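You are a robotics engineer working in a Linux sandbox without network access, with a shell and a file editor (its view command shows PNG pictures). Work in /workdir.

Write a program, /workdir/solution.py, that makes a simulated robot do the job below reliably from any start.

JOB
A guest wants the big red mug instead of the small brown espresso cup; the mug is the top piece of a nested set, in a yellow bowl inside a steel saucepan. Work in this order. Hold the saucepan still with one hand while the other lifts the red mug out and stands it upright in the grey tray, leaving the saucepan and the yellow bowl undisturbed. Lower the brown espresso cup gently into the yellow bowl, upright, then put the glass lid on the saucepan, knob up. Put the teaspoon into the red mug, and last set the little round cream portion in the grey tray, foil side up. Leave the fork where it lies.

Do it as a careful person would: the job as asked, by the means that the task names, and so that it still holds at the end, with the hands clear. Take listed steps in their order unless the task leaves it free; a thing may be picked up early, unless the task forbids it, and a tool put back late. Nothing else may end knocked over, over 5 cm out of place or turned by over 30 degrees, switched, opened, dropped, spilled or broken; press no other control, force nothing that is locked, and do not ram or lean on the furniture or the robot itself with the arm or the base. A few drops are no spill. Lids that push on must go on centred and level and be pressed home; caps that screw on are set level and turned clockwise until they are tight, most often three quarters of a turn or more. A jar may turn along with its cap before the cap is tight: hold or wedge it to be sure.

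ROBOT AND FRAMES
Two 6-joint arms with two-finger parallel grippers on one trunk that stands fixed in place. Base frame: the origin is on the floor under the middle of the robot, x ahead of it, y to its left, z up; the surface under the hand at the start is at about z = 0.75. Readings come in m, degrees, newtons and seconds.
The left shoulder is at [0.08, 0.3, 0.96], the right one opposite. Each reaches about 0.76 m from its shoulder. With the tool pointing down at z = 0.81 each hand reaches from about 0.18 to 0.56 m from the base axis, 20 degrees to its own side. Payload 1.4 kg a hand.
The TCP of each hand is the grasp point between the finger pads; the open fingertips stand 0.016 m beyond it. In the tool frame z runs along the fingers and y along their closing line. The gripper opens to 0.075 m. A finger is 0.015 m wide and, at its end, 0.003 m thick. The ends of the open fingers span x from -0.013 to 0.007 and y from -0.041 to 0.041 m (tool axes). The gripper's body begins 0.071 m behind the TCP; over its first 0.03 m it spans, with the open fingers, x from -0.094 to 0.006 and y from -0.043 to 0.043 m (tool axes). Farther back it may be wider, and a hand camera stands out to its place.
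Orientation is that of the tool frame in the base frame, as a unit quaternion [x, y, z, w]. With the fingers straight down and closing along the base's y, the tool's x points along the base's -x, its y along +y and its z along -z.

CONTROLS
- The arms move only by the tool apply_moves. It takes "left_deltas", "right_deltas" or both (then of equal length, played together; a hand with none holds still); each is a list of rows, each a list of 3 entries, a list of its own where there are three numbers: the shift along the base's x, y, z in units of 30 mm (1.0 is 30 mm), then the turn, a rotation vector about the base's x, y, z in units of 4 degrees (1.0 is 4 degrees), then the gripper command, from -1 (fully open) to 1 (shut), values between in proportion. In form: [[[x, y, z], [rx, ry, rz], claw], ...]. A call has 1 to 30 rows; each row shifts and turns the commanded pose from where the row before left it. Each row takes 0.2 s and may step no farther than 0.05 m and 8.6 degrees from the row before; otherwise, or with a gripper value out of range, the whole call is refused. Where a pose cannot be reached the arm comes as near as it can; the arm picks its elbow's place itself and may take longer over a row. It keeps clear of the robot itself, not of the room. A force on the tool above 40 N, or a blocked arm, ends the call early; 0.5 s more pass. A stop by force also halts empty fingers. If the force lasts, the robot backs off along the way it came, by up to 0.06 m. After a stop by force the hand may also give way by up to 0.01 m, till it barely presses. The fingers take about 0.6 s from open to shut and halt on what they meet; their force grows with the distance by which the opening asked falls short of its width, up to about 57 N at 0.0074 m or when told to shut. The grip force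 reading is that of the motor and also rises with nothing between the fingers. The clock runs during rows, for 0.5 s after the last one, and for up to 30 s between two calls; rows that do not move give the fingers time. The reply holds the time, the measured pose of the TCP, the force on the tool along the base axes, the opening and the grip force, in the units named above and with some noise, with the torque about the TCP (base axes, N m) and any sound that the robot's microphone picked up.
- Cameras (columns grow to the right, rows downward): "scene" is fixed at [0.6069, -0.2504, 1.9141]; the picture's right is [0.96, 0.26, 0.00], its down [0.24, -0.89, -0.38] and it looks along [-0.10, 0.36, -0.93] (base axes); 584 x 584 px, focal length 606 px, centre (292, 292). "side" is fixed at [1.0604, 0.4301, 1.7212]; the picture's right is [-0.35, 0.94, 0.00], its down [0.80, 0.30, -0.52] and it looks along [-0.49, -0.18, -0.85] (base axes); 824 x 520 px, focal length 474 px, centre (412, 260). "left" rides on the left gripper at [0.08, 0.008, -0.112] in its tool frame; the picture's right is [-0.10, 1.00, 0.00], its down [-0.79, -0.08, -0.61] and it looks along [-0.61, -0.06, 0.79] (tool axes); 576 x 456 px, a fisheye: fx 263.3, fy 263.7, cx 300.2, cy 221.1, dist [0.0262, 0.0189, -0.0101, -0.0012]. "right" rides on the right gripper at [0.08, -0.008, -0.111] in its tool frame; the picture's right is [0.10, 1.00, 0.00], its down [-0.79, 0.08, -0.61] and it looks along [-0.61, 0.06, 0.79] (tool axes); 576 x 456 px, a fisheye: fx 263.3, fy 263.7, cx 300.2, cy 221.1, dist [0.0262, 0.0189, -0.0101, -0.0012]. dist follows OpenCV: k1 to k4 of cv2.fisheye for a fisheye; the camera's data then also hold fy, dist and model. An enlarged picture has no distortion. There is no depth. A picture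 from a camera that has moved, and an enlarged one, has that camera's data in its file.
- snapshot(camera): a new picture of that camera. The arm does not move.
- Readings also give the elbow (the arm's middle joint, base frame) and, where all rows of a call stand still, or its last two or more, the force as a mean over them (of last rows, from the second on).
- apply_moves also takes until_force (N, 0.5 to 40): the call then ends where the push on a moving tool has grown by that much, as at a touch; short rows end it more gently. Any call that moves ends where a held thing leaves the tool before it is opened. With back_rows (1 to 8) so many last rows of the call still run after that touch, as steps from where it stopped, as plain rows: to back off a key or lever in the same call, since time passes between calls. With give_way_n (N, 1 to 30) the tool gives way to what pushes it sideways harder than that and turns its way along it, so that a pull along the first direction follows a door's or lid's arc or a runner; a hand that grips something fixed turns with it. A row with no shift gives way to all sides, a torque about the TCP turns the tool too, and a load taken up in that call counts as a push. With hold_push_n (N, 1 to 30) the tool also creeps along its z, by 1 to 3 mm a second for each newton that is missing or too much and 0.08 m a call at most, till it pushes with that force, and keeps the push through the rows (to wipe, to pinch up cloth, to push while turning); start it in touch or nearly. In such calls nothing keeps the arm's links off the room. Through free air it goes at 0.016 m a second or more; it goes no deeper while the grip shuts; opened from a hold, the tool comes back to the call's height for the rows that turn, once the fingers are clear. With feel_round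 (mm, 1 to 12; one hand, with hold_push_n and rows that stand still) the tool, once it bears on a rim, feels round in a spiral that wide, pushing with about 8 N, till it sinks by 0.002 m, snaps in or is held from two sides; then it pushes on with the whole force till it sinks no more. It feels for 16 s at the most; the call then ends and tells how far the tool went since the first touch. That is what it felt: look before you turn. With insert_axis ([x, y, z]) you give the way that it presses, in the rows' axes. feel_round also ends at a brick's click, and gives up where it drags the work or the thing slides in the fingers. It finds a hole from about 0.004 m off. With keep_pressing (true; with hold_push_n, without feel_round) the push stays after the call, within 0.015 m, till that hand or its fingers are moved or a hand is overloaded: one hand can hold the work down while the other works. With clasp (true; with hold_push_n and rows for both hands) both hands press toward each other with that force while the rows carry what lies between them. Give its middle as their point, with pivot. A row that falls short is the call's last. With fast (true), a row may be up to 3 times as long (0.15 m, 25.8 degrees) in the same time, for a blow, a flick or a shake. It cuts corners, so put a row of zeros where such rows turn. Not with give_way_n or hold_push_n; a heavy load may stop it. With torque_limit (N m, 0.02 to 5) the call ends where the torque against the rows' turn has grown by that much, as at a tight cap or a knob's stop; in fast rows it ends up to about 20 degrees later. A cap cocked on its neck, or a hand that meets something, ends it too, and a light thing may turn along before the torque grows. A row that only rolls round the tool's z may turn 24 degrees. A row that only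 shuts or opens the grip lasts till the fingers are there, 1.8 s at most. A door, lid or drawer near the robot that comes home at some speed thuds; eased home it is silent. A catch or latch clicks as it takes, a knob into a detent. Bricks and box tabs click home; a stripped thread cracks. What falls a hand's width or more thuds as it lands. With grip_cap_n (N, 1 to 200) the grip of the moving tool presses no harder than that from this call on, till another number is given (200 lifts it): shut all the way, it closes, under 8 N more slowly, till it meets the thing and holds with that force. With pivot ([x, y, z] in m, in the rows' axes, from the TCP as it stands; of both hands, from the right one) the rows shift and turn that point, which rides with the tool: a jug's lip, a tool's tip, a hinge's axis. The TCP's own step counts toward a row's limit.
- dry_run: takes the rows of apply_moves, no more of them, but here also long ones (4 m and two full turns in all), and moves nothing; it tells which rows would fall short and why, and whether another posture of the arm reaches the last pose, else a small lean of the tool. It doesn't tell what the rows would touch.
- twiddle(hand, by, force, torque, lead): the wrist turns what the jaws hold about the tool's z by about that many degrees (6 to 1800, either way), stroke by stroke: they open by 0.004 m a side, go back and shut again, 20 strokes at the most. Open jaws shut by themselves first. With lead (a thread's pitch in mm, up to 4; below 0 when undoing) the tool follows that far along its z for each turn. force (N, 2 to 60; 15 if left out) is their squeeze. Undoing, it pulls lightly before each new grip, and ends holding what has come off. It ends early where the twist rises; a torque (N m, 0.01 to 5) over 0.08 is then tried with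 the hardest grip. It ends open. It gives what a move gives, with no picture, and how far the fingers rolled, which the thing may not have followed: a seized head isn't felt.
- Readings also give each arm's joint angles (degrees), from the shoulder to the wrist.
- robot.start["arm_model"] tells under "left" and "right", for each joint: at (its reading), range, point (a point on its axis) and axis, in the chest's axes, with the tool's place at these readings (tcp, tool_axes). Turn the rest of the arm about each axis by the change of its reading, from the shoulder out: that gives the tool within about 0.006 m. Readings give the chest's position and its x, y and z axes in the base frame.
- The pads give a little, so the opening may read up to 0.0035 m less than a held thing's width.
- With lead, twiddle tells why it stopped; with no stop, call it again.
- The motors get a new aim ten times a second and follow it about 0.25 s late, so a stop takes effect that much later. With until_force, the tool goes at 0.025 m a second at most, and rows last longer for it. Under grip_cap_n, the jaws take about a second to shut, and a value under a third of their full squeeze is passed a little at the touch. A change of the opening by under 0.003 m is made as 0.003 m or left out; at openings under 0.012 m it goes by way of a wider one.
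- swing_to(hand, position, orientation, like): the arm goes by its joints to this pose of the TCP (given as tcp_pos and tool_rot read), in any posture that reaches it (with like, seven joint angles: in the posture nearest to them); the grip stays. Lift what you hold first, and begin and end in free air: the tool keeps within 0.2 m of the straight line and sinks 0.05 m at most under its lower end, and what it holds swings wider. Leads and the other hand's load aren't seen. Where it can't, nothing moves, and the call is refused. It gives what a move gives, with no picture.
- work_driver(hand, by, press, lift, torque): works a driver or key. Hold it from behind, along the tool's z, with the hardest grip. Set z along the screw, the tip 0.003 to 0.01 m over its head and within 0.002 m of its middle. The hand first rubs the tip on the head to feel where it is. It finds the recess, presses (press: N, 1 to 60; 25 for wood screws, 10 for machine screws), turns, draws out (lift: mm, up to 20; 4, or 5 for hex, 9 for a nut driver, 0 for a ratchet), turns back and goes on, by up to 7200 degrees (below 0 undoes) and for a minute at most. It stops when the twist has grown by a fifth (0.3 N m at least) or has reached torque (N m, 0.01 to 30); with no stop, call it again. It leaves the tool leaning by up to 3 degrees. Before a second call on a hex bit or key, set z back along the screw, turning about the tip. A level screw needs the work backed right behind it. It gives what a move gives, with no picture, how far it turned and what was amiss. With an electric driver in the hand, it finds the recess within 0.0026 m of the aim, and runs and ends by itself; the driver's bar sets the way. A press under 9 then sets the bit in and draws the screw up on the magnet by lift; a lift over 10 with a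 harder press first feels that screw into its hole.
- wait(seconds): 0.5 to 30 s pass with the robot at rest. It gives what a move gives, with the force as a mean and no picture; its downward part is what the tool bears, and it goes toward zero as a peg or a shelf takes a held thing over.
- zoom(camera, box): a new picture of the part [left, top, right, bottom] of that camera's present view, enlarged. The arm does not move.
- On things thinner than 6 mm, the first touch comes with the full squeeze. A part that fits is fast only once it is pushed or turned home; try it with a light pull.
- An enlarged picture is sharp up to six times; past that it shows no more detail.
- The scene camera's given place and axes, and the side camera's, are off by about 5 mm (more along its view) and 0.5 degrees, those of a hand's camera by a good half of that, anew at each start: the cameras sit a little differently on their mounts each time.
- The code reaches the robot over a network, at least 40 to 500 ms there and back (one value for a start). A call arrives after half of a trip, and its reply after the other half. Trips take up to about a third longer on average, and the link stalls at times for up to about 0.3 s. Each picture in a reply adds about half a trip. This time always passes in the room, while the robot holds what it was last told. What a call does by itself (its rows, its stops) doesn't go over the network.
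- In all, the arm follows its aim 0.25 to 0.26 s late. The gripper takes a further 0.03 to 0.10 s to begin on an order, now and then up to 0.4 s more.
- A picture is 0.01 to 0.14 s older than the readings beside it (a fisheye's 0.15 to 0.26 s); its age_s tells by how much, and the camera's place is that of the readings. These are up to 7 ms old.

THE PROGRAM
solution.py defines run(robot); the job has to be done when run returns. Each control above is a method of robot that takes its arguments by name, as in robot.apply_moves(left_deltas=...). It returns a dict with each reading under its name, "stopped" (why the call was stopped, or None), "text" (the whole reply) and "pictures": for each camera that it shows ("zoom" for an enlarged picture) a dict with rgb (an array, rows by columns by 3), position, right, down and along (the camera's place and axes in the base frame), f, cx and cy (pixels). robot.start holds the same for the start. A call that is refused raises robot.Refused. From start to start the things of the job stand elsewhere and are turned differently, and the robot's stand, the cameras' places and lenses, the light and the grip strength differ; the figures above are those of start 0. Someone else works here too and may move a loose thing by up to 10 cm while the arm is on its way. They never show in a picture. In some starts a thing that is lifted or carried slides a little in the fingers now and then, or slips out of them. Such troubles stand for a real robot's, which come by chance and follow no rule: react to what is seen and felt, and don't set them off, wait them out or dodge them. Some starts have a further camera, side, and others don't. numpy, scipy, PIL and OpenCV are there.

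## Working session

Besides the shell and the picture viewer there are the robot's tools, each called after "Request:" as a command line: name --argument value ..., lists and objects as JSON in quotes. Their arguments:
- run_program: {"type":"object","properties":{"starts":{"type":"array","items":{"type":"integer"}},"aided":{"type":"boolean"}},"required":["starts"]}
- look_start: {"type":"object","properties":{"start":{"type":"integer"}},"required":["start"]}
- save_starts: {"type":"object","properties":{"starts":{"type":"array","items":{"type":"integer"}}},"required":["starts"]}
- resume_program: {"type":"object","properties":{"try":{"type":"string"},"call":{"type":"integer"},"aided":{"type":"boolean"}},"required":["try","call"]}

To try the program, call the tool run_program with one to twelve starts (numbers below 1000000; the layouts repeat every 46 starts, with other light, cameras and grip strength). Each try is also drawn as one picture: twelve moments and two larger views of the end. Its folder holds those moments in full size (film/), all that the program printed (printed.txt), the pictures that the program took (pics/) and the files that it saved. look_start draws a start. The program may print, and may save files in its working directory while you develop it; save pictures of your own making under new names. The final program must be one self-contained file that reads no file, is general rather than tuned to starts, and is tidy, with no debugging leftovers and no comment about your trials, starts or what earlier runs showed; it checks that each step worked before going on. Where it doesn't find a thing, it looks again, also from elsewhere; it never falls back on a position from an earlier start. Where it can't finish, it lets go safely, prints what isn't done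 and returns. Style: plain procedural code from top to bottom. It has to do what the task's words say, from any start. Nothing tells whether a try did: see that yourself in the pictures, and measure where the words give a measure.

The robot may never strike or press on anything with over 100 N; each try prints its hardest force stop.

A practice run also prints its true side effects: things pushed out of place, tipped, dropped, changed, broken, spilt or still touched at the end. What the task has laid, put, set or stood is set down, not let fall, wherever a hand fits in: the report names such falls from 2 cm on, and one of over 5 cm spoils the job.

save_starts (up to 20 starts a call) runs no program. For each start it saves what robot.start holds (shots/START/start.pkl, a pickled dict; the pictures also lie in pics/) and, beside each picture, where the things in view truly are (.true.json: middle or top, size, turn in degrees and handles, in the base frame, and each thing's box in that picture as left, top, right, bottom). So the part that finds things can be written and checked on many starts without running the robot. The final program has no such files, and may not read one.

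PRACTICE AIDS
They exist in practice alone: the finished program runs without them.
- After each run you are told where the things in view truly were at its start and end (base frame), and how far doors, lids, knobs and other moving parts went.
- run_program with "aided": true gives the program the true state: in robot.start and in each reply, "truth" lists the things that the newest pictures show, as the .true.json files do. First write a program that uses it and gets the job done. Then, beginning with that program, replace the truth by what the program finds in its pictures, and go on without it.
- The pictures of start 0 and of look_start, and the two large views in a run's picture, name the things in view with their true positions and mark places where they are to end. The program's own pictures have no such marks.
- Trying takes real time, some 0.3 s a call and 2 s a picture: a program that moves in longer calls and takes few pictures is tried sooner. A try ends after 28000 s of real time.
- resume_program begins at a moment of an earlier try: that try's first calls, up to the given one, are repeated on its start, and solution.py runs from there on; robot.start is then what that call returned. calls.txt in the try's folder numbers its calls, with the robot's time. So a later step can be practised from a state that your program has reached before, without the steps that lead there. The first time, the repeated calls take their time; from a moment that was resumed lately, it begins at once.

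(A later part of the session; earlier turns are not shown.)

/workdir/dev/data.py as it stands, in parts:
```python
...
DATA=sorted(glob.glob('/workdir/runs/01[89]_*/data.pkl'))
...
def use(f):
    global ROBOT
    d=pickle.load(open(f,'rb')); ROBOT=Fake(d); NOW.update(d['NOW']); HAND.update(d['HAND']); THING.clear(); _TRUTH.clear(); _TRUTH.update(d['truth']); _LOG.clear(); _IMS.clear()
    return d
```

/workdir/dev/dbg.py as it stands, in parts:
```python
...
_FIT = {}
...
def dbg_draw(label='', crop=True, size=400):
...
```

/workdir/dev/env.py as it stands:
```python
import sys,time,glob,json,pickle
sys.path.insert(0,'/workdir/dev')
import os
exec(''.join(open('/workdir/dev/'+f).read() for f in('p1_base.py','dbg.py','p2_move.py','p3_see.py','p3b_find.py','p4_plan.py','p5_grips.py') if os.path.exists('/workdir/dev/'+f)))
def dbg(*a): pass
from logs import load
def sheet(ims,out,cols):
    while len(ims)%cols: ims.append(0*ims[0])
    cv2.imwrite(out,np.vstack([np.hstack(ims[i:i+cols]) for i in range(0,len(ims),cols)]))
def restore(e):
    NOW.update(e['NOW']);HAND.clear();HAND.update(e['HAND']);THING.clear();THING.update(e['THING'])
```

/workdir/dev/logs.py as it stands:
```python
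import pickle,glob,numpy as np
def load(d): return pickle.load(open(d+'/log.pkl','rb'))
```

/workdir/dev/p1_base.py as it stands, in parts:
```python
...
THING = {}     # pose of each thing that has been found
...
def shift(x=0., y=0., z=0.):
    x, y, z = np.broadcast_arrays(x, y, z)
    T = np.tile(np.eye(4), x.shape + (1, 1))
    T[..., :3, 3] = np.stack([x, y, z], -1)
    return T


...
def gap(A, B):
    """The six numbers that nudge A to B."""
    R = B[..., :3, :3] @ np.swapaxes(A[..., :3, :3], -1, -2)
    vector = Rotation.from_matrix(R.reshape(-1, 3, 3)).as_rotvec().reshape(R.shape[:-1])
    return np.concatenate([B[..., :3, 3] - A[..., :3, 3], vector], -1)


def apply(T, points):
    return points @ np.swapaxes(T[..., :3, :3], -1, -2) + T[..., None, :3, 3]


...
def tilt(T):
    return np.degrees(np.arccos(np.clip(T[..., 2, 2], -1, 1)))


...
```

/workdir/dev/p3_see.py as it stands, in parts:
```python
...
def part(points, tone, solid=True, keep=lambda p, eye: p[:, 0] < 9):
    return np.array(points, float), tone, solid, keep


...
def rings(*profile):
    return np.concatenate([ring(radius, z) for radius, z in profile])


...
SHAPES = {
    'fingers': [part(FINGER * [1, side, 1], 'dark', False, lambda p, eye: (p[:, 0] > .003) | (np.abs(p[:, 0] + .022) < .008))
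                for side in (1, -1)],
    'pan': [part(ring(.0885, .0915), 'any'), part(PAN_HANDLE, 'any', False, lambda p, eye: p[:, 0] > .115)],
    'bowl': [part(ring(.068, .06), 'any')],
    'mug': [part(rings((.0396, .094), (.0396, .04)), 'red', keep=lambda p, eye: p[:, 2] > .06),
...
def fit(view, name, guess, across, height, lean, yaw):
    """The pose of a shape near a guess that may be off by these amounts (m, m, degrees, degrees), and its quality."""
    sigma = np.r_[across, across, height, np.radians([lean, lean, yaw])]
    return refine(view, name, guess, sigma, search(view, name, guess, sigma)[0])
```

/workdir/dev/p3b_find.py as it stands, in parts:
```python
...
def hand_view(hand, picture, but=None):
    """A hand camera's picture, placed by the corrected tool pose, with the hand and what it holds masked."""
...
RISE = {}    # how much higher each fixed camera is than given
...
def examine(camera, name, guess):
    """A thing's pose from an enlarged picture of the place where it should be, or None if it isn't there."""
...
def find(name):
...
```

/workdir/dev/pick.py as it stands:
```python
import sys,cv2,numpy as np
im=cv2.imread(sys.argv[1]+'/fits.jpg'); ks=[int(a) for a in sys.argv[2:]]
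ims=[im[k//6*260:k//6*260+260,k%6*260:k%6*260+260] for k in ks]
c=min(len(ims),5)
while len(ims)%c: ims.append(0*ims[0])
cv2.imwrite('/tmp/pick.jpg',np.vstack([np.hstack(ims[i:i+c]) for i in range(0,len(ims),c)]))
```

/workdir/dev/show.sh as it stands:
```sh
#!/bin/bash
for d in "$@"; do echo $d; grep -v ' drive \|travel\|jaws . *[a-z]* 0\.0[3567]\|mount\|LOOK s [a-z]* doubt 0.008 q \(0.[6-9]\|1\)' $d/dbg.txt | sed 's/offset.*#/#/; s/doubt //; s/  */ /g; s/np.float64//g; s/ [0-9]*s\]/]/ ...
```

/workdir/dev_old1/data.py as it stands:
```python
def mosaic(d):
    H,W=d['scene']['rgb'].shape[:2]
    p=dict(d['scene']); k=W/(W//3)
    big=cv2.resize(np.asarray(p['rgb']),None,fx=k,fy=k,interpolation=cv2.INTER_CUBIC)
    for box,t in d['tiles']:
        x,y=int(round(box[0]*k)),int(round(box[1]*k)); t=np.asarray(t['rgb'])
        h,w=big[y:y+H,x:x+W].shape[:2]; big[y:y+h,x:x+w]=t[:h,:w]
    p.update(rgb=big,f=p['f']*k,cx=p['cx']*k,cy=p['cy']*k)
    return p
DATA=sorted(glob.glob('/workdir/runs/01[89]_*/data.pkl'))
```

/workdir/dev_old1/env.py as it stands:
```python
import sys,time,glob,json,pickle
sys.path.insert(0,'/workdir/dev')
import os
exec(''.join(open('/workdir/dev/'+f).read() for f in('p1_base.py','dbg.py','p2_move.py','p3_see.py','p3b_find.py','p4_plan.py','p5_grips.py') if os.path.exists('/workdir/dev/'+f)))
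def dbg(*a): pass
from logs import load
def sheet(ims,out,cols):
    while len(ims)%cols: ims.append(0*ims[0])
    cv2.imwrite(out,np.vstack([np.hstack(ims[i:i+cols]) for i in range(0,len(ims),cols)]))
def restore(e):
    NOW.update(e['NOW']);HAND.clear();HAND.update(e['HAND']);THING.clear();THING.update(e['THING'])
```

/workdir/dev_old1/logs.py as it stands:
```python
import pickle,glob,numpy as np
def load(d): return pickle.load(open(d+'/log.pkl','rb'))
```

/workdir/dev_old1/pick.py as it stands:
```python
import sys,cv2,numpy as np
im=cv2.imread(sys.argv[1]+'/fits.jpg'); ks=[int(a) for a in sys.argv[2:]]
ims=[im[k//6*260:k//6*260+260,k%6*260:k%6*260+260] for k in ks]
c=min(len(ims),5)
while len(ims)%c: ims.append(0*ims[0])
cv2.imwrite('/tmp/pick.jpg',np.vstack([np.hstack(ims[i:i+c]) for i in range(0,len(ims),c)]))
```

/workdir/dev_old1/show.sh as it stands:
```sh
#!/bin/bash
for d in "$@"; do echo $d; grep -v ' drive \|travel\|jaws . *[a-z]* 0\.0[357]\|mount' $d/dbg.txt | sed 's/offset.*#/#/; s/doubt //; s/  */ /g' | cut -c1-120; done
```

```bash
cd /workdir; dev/show.sh runs/020*
```

```text
runs/020_start1
[19] ===== mug
[19] grip left pan value 0.96 [-27. 6. 126. 11. -17. -21.]
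[23] LOOK l pan 0.014 q 0.75 [12. -8.2 1.6] [-1.9 1.5 -0.9] #8
[24] grip left pan value 0.98 [-24. 7. 122. 14. -13. -19.]
[27] LOOK l pan 0.004 q 0.70 [ 3.3 -0.5 3.1] [ 0.8 -1.3 -0.6] #9
[29] LOOK l pan 0.004 q 0.71 [-2.3 -0.6 3.9] [-0.6 -1.8 -0.2] #10
[31] LOOK l pan 0.004 q 0.66 [1.2 2. 2.4] [ 0.3 -0.4 0.6] #11
[32] jaws left 0 0.024 26.0
[32] choose mug [('right', (0.65))]
[32] grip right mug value 0.65 [41. 67. 38. 7. 12. 1.]
[37] LOOK r mug 0.014 q 0.84 [-2.4 22.8 14. ] [-4.5 -2. -0. ] #12
[38] grip right mug value 0.17 [45. 71. 32. 5. 17. -4.]
[41] LOOK r mug 0.007 q 0.84 [ 0.1 -0.2 -1.8] [0.3 0.1 0. ] #13
[43] LOOK r mug 0.004 q 0.78 [ 0.1 -3.1 -0.2] [-1. -0.2 0. ] #14
[45] LOOK r mug 0.004 q 0.75 [ 1.5 -2.1 -1.4] [ 0.1 -0.1 0. ] #15
[50] LOOK r mug 0.004 q 0.41 [-1.1 -3.2 -0.4] [ 0.8 -0.1 -0. ] #16
[50] TROUBLE the right hand does not see the mug where it was
[62] truth | mug [0.596 0.19 0.774] y-173 t11
[62] ===== mug
[62] choose mug [('right', (0.18))]
[62] grip right mug value 0.18 [42. 70. 36. 3. 9. -9.]
[67] LOOK r mug 0.014 q 0.78 [-2.9 23.5 14.8] [ 2.8 -1.9 0. ] #23
[68] grip right mug value 0.19 [44. 71. 31. 7. 11. -7.]
[70] LOOK r mug 0.004 q 0.73 [ 1.3 -1.6 2.1] [-1.2 -0.3 -0. ] #24
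[72] LOOK r mug 0.004 q 0.75 [2.1 0.6 0.4] [ 0.4 -0.7 -0. ] #25
[78] LOOK r mug 0.004 q 0.59 [-1. -2.1 -0.3] [ 1.1 0.2 -0. ] #26
[83] jaws right 0 0.009 51.4
[87] HOLD r mug 0.004 q 0.65 [ 6.2 4.5 -10.1] [-0.8 4.6 0. ] #27
[87] put mug value 0.44 [ 0.456 -0.16 0.753] [ 4. 25. 135. -50. -31. -13.]
[91] HOLD r mug 0.003 q 0.73 [ 0.6 -0.2 0. ] [ 0.4 -0.9 0. ] #28
[91] LOOK r tray 0.014 q 0.75 [-4.4 -9.6 -7.3] [-2.3 -0.7 1.1] #29
[95] HOLD r mug 0.003 q 0.76 [1.1 1.4 1. ] [ 1. -0.8 0. ] #30
[95] LOOK r tray 0.005 q 0.80 [-3.5 -2.6 1. ] [-1.6 -0.2 1.1] #31
[96] LOOK r mug 0.006 q 0.36 [-12.5 -5. 0. ] [ 0.5 -2.3 0. ] #32
[102] touched early 1.9
[120] truth | pan [0.6 0.181 0.75 ] y180 t0 | mug [ 0.462 -0.153 0.754] y158 t0
[120] ===== cup
[120] choose cup [('left', (1.46)), ('right', (-18.0))]
[120] grip left cup value 1.46 [ 2. 40. 82. 39. -33. -60.]
[124] LOOK l cup 0.014 q 0.72 [-15. 1.8 -3.6] [-2.1 -0.9 0. ] #40
[125] grip left cup value 1.48 [ 4. 36. 89. 35. -30. -59.]
[128] LOOK l cup 0.004 q 0.90 [0.7 1.2 0.6] [ 0.5 0.3 -0. ] #41
[132] LOOK l cup 0.004 q 0.91 [0.6 1.5 1.2] [ 0.3 0. -0. ] #42
[135] LOOK l cup 0.004 q 0.84 [-0.4 -1.5 0.1] [-0.1 0.1 -0. ] #43
[137] jaws left 0 0.0614 25.9
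[140] HOLD l cup 0.004 q 0.88 [ 0.4 -2.8 0.5] [-1.4 0. 0. ] #44
[140] put cup value 0.80 [0.604 0.173 0.769] [-12. 50. 63. 31. 4. 6.]
[145] HOLD l cup 0.003 q 0.91 [0.4 0.7 0.1] [ 0.2 -0.4 -0. ] #45
[145] LOOK l pan 0.014 q 0.97 [9. 0.9 3.4] [ 1.3 -2.8 -0.5] #46
[149] HOLD l cup 0.003 q 0.87 [0.6 1.3 0.2] [ 0.3 -0.4 -0. ] #47
[149] LOOK l pan 0.005 q 0.94 [ 0.5 -0.1 0.8] [0.2 0.4 0.1] #48
[152] HOLD l cup 0.003 q 0.97 [-0.5 -0.1 0.6] [-0.1 -0. -0. ] #49
[152] LOOK l pan 0.005 q 0.95 [ 0.3 -0.6 -0.4] [-0. -0.1 -1.2] #50
[160] touched early -0.5
[173] truth | cup [0.607 0.18 0.767] y-12 t8
[173] ===== lid
[173] choose lid [('left', (1.54)), ('right', (-18.0))]
[173] grip left lid value 1.54 [ 6. 77. 29. 9. -6. -2.]
[177] LOOK l lid 0.014 q 0.88 [-4.9 3.6 4.7] [-0.4 -0.2 0. ] #58
[178] grip left lid value 1.55 [ 6. 76. 29. 12. -5. -3.]
[181] LOOK l lid 0.004 q 0.79 [ 0.1 0. -0.3] [0. 0.3 0. ] #59
[183] LOOK l lid 0.004 q 0.77 [2.4 0.5 0.8] [ 0.2 -0.7 -0. ] #60
[185] LOOK l lid 0.004 q 0.86 [-0.3 -0.5 0.7] [-0. 0.1 0. ] #61
[190] jaws left 0 0.04 51.7
[193] HOLD l lid 0.004 q 0.87 [-0.2 0.6 -0.1] [-0.1 -0. -0. ] #62
[193] put lid value 0.95 [0.607 0.172 0.832] [-10. 34. 89. -3. 13. 8.]
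[197] HOLD l lid 0.003 q 0.80 [0. 0.3 0.6] [-0. -0.1 0. ] #63
[197] LOOK l pan 0.014 q 0.68 [-2.3 -0.8 1. ] [ 0.4 0.7 -0. ] #64
[201] HOLD l lid 0.003 q 0.74 [-0. -0.1 -0.1] [ 0.1 0.1 -0. ] #65
[201] LOOK l pan 0.005 q 0.74 [ 0.1 0.5 -0.8] [ 0.5 -0.3 0.1] #66
[202] LOOK l lid 0.006 q 0.92 [ 1.4 -0.3 0. ] [-0.6 -0.1 -0. ] #67
[206] touched early 2.3
[207] LOOK l lid 0.003 q 0.93 [ 0.7 -0.3 0. ] [-1. -0.6 -0. ] #68
[207] lid off [ 1. -1.6 2. ]
[207] truth | lid [0.601 0.179 0.837] y138 t0 | pan [0.6 0.18 0.75] y180 t0
[219] ===== lid
[219] choose lid [('left', (1.7)), ('right', (1.6))]
[219] grip left lid value 1.70 [-13. 36. 71. 30. 0. -0.]
[224] LOOK l lid 0.014 q 0.81 [ 2.9 -1.2 -1.7] [-0.2 0.8 -0. ] #75
[225] grip left lid value 1.70 [-12. 37. 68. 32. 1. -0.]
[229] LOOK l lid 0.004 q 0.79 [-0.5 -0.2 -0.3] [ 0. -0. -0.] #76
[231] LOOK l lid 0.004 q 0.86 [-0.4 0.6 -1.2] [ 0.1 -0.1 -0. ] #77
[234] LOOK l lid 0.004 q 0.86 [ 0.1 -0.8 0.7] [-0. -0.2 0. ] #78
[235] jaws left 0 0.0397 51.2
[238] HOLD l lid 0.004 q 0.86 [ 0.4 0. -0.5] [-0.1 0.1 -0. ] #79
[238] put lid value 0.99 [0.602 0.171 0.832] [-14. 41. 65. 35. -2. -2.]
[241] HOLD l lid 0.003 q 0.75 [-0.1 -0.9 -0. ] [ 0.6 0.4 -0. ] #80
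[241] LOOK l pan 0.014 q 0.50 [ 5. 0.8 -4.4] [-0.4 0.4 0.1] #81
[241] TROUBLE the left hand does not see the pan where it was
[251] truth | lid [0.096 0.641 0.92 ] y-124 t14
[251] ===== lid
[251] put lid value 0.99 [0.602 0.171 0.832] [-14. 40. 66. 34. -2. -2.]
[256] HOLD l lid 0.003 q 0.84 [-0.5 1. 0. ] [-0.5 -0.6 -0. ] #87
[256] LOOK l pan 0.014 q 0.50 [1.6 5.2 7.3] [-0.6 1.2 -0.3] #88
[256] TROUBLE the left hand does not see the pan where it was
[266] truth | lid [0.098 0.639 0.914] y-125 t14
[266] ===== lid
[266] put lid value 0.99 [0.602 0.171 0.832] [-14. 41. 64. 35. -2. -2.]
[271] HOLD l lid 0.003 q 0.82 [ 0.5 -0.4 0.2] [-0.2 -0.2 -0. ] #94
[271] LOOK l pan 0.014 q 0.49 [1.1 4.5 7.8] [-0.6 1.4 -0.3] #95
[271] TROUBLE the left hand does not see the pan where it was
[281] truth | lid [0.1 0.642 0.918] y-125 t14
runs/020_start2
[19] ===== mug
[19] grip left pan value 0.94 [-35. 10. 121. 15. -22. -29.]
[23] LOOK l pan 0.014 q 0.80 [18.7 -7.8 0.8] [-3. 1.7 0.9] #8
[24] grip left pan value 0.95 [-32. 12. 115. 18. -18. -28.]
[29] LOOK l pan 0.004 q 0.79 [-3.9 0.3 4.8] [ 0.1 -2.7 0. ] #9
[31] LOOK l pan 0.004 q 0.74 [-3.1 1.5 2.6] [ 0.3 -0.5 0.4] #10
[33] LOOK l pan 0.004 q 0.65 [3.8 0.1 0.5] [0.3 0.1 0.1] #11
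[36] jaws left 0 0.0241 23.0
[36] choose mug [('right', (0.71))]
[36] grip right mug value 0.71 [38. 61. 43. 17. 9. 1.]
[40] LOOK r mug 0.014 q 0.85 [ 6.8 -1.2 -7.3] [-8.5 -0.2 -0. ] #12
[41] grip right mug value 0.23 [41. 65. 38. 12. 15. -5.]
[43] LOOK r mug 0.007 q 0.86 [-0.5 -2.8 -2.4] [-0.5 0.1 0. ] #13
[46] LOOK r mug 0.004 q 0.75 [ 0.7 -1.1 1. ] [ 0.4 -0.6 -0. ] #14
[50] LOOK r mug 0.004 q 0.75 [ 0.8 -2.1 -0.5] [-1.2 0.5 -0. ] #15
[53] LOOK r mug 0.004 q 0.67 [-0.3 -1.4 -0.9] [ 1. -0.3 0. ] #16
[56] jaws right 0 0.0084 55.4
[61] HOLD r mug 0.004 q 0.68 [10.2 1.8 -4. ] [ 1. -5.2 -0. ] #17
[61] put mug value 0.18 [ 0.533 -0.205 0.753] [ 5. 26. 113. -17. -5. -1.]
[65] HOLD r mug 0.003 q 0.67 [3.4 0.4 0.7] [ 1.3 -2.8 0. ] #18
[65] LOOK r tray 0.014 q 0.80 [ 2. 7.7 -6.4] [ 5.2 -1.4 -1.1] #19
[67] HOLD r mug 0.003 q 0.62 [1.4 0.5 0.8] [ 0.4 -1. -0. ] #20
[67] LOOK r tray 0.005 q 0.64 [ 2. -0.7 0.3] [0.8 0.4 0.6] #21
[68] LOOK r mug 0.006 q 0.96 [1.8 0.1 0. ] [-1.2 -1.2 -0. ] #22
[74] touched early 2.8
[92] truth | pan [0.599 0.129 0.75 ] y-180 t0 | mug [ 0.537 -0.2 0.754] y161 t0
[92] ===== cup
[92] choose cup [('left', (1.64)), ('right', (-18.0))]
[92] grip left cup value 1.64 [ 23. 25. 109. 12. 14. 17.]
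[95] LOOK l cup 0.014 q 0.78 [-8.9 15.7 -1.2] [ 2. -0.6 0. ] #30
[96] grip left cup value 1.64 [ 25. 24. 112. 9. 14. 19.]
[99] LOOK l cup 0.004 q 0.87 [0.1 1. 0.4] [0.2 0.2 0. ] #31
[102] LOOK l cup 0.004 q 0.92 [0.2 0.4 0.3] [ 0. -0.2 -0. ] #32
[104] LOOK l cup 0.004 q 0.77 [-1.4 1.9 -0.1] [0.7 0.6 0. ] #33
[106] jaws left 0 0.0606 21.2
[109] HOLD l cup 0.004 q 0.85 [0.4 2.9 0.4] [ 0.6 -0. -0. ] #34
[109] put cup value 0.81 [0.598 0.128 0.769] [-18. 52. 58. 35. 2. 1.]
[112] HOLD l cup 0.003 q 0.85 [-1.1 -2.4 0.6] [-1.1 0.1 -0. ] #35
[112] LOOK l pan 0.014 q 0.89 [ 2.4 -12. -3.7] [-0.3 0.5 -0.3] #36
[118] HOLD l cup 0.003 q 0.93 [-0.7 -1.7 -0.6] [-0.6 0.4 -0. ] #37
[118] LOOK l pan 0.005 q 0.87 [-0.7 0.2 0.7] [-0.7 -0.1 -0.1] #38
[121] HOLD l cup 0.003 q 0.94 [-0. 2.6 0.6] [ 0.7 -0.5 -0. ] #39
[121] LOOK l pan 0.005 q 0.94 [1.8 1.3 1.3] [ 0.5 -0.9 0.2] #40
[128] touched early 3.2
[141] truth | cup [0.609 0.132 0.766] y-21 t9
[141] ===== lid
[141] choose lid [('left', (1.71)), ('right', (-18.0))]
[141] grip left lid value 1.71 [ 8. 59. 50. 29. -2. -2.]
[145] LOOK l lid 0.014 q 0.76 [-3.7 0.9 2.4] [-1.3 -0.5 0. ] #48
[146] grip left lid value 1.71 [ 9. 58. 53. 27. -1. -2.]
[148] LOOK l lid 0.004 q 0.78 [ 0.2 -0.1 0.1] [-0.1 0.3 -0. ] #49
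[150] LOOK l lid 0.004 q 0.75 [0.2 0.6 0.2] [-0. -0.2 0. ] #50
[152] LOOK l lid 0.004 q 0.79 [0.4 0.3 0.6] [0.2 0.3 0. ] #51
[157] jaws left 0 0.0394 55.1
[160] HOLD l lid 0.004 q 0.88 [-0.2 -0.1 -0. ] [-0.2 -0.3 -0. ] #52
[160] put lid value 1.00 [0.601 0.127 0.832] [-18. 43. 60. 36. 0. 2.]
[164] HOLD l lid 0.003 q 0.74 [ 1. -0.7 0.9] [ 0.4 0.2 -0. ] #53
[164] LOOK l pan 0.014 q 0.35 [ 4.5 -3.5 -2.4] [ 0.5 0. -0.1] #54
[164] TROUBLE the left hand does not see the pan where it was
[175] truth | lid [0.1 0.642 0.919] y171 t14
[175] ===== lid
[175] put lid value 0.99 [0.601 0.127 0.832] [-18. 42. 62. 35. 1. 2.]
[180] HOLD l lid 0.003 q 0.76 [ 0.1 0.1 -0.3] [-0.2 0.1 0. ] #61
[180] LOOK l pan 0.014 q 0.38 [ 3.4 -3.2 6.2] [ 0.1 1. -0.5] #62
[180] TROUBLE the left hand does not see the pan where it was
[191] truth | lid [0.098 0.644 0.916] y171 t14
[191] ===== lid
[191] put lid value 0.99 [0.601 0.127 0.832] [-18. 42. 62. 35. 1. 2.]
[196] HOLD l lid 0.003 q 0.75 [-0. -0.1 -0.3] [ 0.1 -0.2 -0. ] #69
[196] LOOK l pan 0.014 q 0.38 [ 3.2 -3.7 5.9] [-0.2 1.1 0.1] #70
[196] TROUBLE the left hand does not see the pan where it was
[207] truth | lid [0.097 0.641 0.917] y171 t14
[207] ===== lid
[207] put lid value 0.99 [0.601 0.127 0.832] [-18. 42. 61. 35. 1. 2.]
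[212] HOLD l lid 0.003 q 0.73 [ 0.1 -0. 0.1] [ 0.1 0.1 -0. ] #77
[212] LOOK l pan 0.014 q 0.36 [ 3.1 -3.5 5.7] [-0.1 1.1 -0. ] #78
[212] TROUBLE the left hand does not see the pan where it was
[223] truth | lid [0.098 0.641 0.917] y171 t13
```

```bash
cd /workdir; for d in runs/020_start1 runs/020_start2; do ls -l --time-style=full-iso $d | awk '{print $7,$9}' | tr '\n' ' '; echo; ls $d/pics | grep -c png; done; head -3 runs/020_start1/calls.txt | cut -c1-200; python3 dev/pick.py runs/020_start1 13 14 15 16 27 32 64 68 69 81; grep '#69\|#72' runs/020_start1/dbg.txt
```

```text
  00:00:00.000000000 calls.txt 00:56:01.298840340 dbg.txt 00:56:55.038842607 film 00:00:00.000000000 film.png 00:56:01.326840341 fits.jpg 00:56:01.346840342 log.pkl 00:56:00.684925940 pics 00:56:01.350840342 printed.txt 00:29:09.775000049 solution.py 
102
  00:00:00.000000000 calls.txt 00:53:59.094835186 dbg.txt 00:54:51.846837411 film 00:00:00.000000000 film.png 00:53:59.130835187 fits.jpg 00:53:59.158835188 log.pkl 00:53:58.469179655 pics 00:53:59.158835188 printed.txt 00:29:09.774600728 solution.py 
87
1 7.1 s apply_moves
2 7.9 s apply_moves
3 14.5 s apply_moves
[214 357s] LOOK s pan doubt 0.008 q 0.96 [-4.8 -1.4  0. ] [ 0.  -0.  -0.4] offset [ 2. -9. -1.] #69
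[217 357s] LOOK s lid doubt 0.008 q 0.89 [-0.4 -0.4 -2. ] [-0.6 -0.2 -0. ] offset [ 7. -9. -5.] #72
```

View /tmp/pick.jpg

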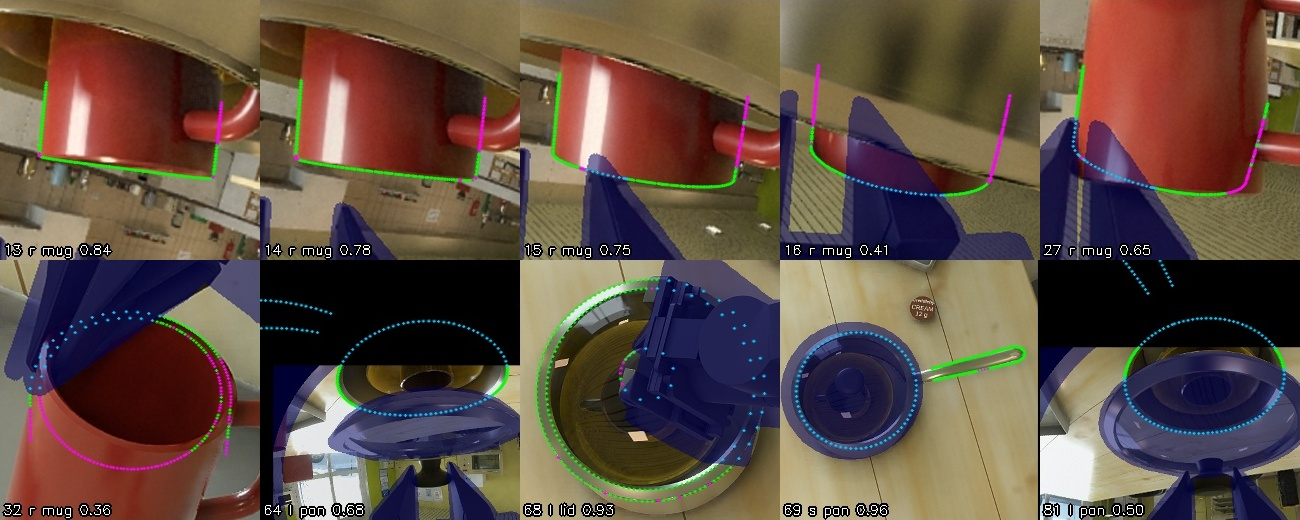

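```bash
cd /workdir; for d in runs/018* runs/019_start47[27] runs/017* runs/016*; do echo $d $(stat -c %y $d/solution.py | cut -c12-19) $(stat -c %y $d/printed.txt | cut -c12-19) $(tail -1 $d/calls.txt | cut -c1-14) $(ls $d/pics | grep -c png); done; python3 - <<'E'
import os,glob,re
d='/workdir/runs/020_start2'
calls=[l.split() for l in open(d+'/calls.txt')]
P=sorted(glob.glob(d+'/pics/*.png')); t0=None
for p in P[::5]:
    t=os.stat(p).st_mtime; t0=t0 or t; print(os.path.basename(p),round(t-t0),end='; ')
print([(c[0],c[1]) for c in calls if c[3] in('zoom','snapshot')][::5])
E
```

```text
runs/018_start460 23:52:46 23:53:25 10 15.8 s zoom 10
runs/018_start461 23:53:43 23:54:23 15 20.4 s zoom 15
runs/018_start462 23:53:31 23:54:16 15 21.0 s zoom 15
runs/018_start463 23:51:56 23:52:49 15 19.4 s zoom 15
runs/018_start464 23:53:40 23:54:22 15 20.9 s zoom 15
runs/018_start465 23:51:47 23:52:33 12 18.4 s zoom 12
runs/018_start466 23:51:57 23:52:52 15 20.6 s zoom 15
runs/018_start467 23:52:57 23:53:39 15 16.8 s zoom 15
runs/018_start468 23:53:43 23:54:14 12 16.0 s zoom 12
runs/018_start469 23:51:57 23:52:45 12 19.0 s zoom 12
runs/018_start470 23:52:55 23:53:37 15 16.2 s zoom 15
runs/018_start471 23:52:57 23:53:47 15 19.4 s zoom 15
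runs/019_start472 23:55:25 23:56:05 15 18.4 s zoom 15
runs/019_start477 23:55:24 23:55:56 12 16.0 s zoom 12
runs/017_start0 23:24:20 23:46:14 182 405.4 s sn 46
runs/017_start1 23:24:20 23:38:43 72 195.1 s sna 16
runs/016_start0 22:49:39 23:10:50 198 414.4 s sn 49
runs/016_start1 22:49:38 23:01:14 65 160.2 s sna 19
000_left.png 0; 008_zoom.png 0; 013_zoom.png 0; 018_scene.png 0; 035_left.png 0; 058_right.png 0; 085_right.png 0; 112_zoom.png 0; 124_left.png 0; 146_left.png 0; 168_zoom.png 0; 179_left.png 0; 204_zoom.png 0; 209_zoom.png 0; 225_zoom.png 0; 241_zoom.png 0; 251_left.png 0; 262_zoom.png 0; [('5', '16.8'), ('10', '23.9'), ('15', '30.5'), ('23', '47.9'), ('43', '90.8'), ('65', '131.2'), ('88', '183.3'), ('95', '196.3'), ('112', '229.8'), ('137', '277.8'), ('145', '293.2'), ('164', '328.7'), ('174', '353.6'), ('188', '396.7'), ('202', '439.5'), ('207', '445.3'), ('221', '488.2')]
```

```bash
cd /workdir; cat > /tmp/b6.py <<'E'
exec(open('/workdir/dev/env.py').read()); exec(open('/workdir/dev/data.py').read())
SHAPES['whole']=[part(rings((.0396,.094),(.0396,.008),(.036,0)),'red'),SHAPES['mug'][1]]
ims=[]
for r in ('020_start1','020_start2','017_start0'):
  L=pickle.load(open('runs/%s/log.pkl'%r,'rb'))
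  for e in L:
    if e['kind']=='look' and e['name']=='mug' and e['hand']=='right':
        if r=='020_start1' and e['doubt']>0: print(e['call'],e['truth']['mug'][:3,3].round(4),end=' ')
        if e['doubt']<0 and len(ims)<10:
            restore(e); v=hand_view('right',e['pic'],'mug')
            F,q=fit(v,'whole',e['found'],.005,.005,7,0); g=gap(e['found'],F)
            ims.append(dbg_draw('%s %d q%.2f tilt %.0f>%.0f'%(r[-6:],e['call'],q,tilt(e['found']),tilt(F)),size=260))
sheet(ims,'/tmp/s.jpg',5)
print()
for f in DATA[::2]:
    d=use(f); RISE.clear(); find('pan'); P=THING['pan']; THING['lid']=P@shift(z=.087)
    H=examine('scene','pan',P); e=apply(np.linalg.inv(P),_FIT['view']['T'][None,:3,3])[0]
    print((np.linalg.inv(P)@H)[:2,3].round(4),'eye',(e[:2]-[.25,0]).round(2),end=' | ')
E
python3 /tmp/b6.py
```

```text
37 [0.596 0.189 0.774] 41 [0.596 0.189 0.774] 43 [0.596 0.189 0.774] 45 [0.596 0.189 0.774] 50 [0.596 0.189 0.774] 67 [0.597 0.191 0.774] 70 [0.597 0.191 0.774] 72 [0.597 0.191 0.774] 78 [0.597 0.19  0.774] 96 [ 0.447 -0.15   0.794] 
[0.006 0.002] eye [-0.23 -0.24] | [0.005 0.002] eye [-0.13 -0.28] | [ 0.004 -0.   ] eye [-0.5   0.32] | [0.006 0.001] eye [-0.21 -0.3 ] | [0.005 0.001] eye [-0.27 -0.04] | [0.006 0.003] eye [-0.05  0.19] | [0.005 0.   ] eye [-0.48 -0.2 ] | [ 0.005 -0.001] eye [-0.37 -0.22] | [ 0.006 -0.   ] eye [-0.19 -0.26] | [0.005 0.001] eye [-0.28  0.38] | [ 0.006 -0.   ] eye [-0.3  -0.17] | [0.005 0.001] eye [-0.3   0.48] | 
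```

View /tmp/s.jpg

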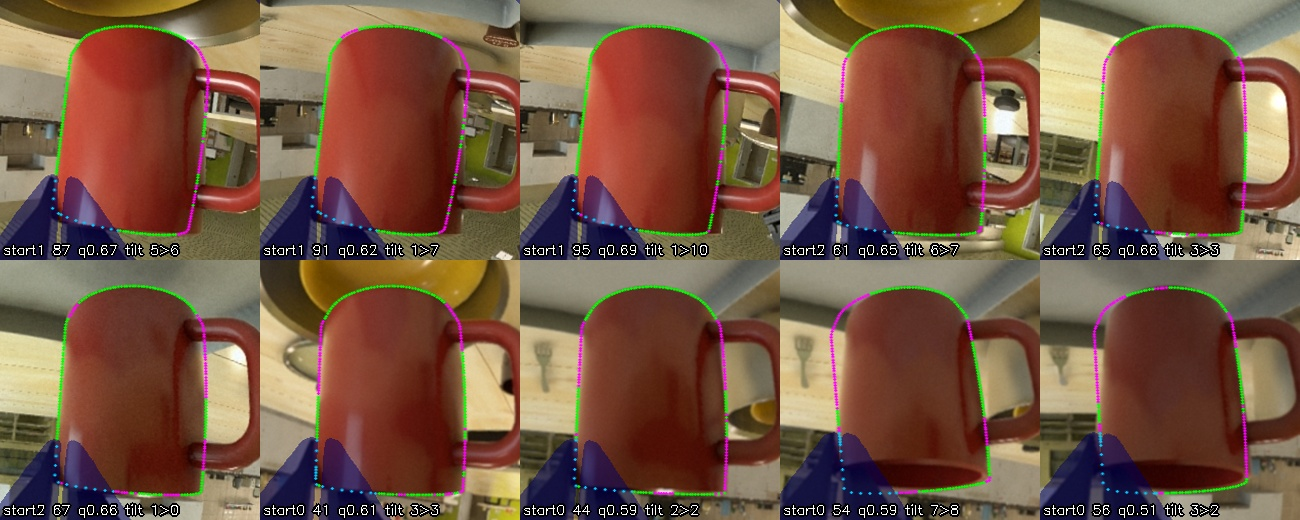

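```bash
cd /workdir; ls; wc -l dev/*; cat dev/build.py; cat dev/show.sh
```

```text
dev
dev_old1
pics
runs
shots
solution.py
start0
      6 dev/build.py
      1 dev/cal0.npy
     24 dev/data.py
     72 dev/dbg.py
     11 dev/env.py
   5801 dev/g1.png
   3436 dev/g2.png
     14 dev/grid.py
     74 dev/gt.py
     72 dev/kin.py
     67 dev/lib.py
      2 dev/logs.py
      9 dev/mont.py
     67 dev/mot0.py
      0 dev/old
    146 dev/p1_base.py
    131 dev/p2_move.py
    210 dev/p3_see.py
    263 dev/p3b_find.py
    178 dev/p4_plan.py
     91 dev/p5_grips.py
    264 dev/p6_job.py
      6 dev/pick.py
      2 dev/show.sh
     15 dev/tab.py
    442 dev/tab.txt
     28 dev/x_collect.py
     37 dev/x_dry.py
     15 dev/x_lift.py
  11484 total
import sys,re
final='final' in sys.argv
parts=[a for a in sys.argv[1:] if a.endswith('.py')] or ['p3_see.py','p3b_find.py','p4_plan.py','p5_grips.py','p6_job.py']
s=''.join(open('/workdir/dev/'+f).read() for f in ['p1_base.py']+([] if final else ['dbg.py'])+['p2_move.py']+parts)
if final: s=''.join(l for l in s.splitlines(True) if '# DBG' not in l)
open('/workdir/solution.py','w').write(s); compile(s,'solution.py','exec'); print(len(s.splitlines()),'lines')
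#!/bin/bash
for d in "$@"; do echo $d; grep -v ' drive \|travel\|jaws . *[a-z]* 0\.0[3567]\|mount\|LOOK s [a-z]* doubt 0.008 q \(0.[6-9]\|1\)' $d/dbg.txt | sed 's/offset.*#/#/; s/doubt //; s/  */ /g; s/np.float64//g; s/ [0-9]*s\]/]/' | cut -c1-150; donewc: dev/old: Is a directory
```

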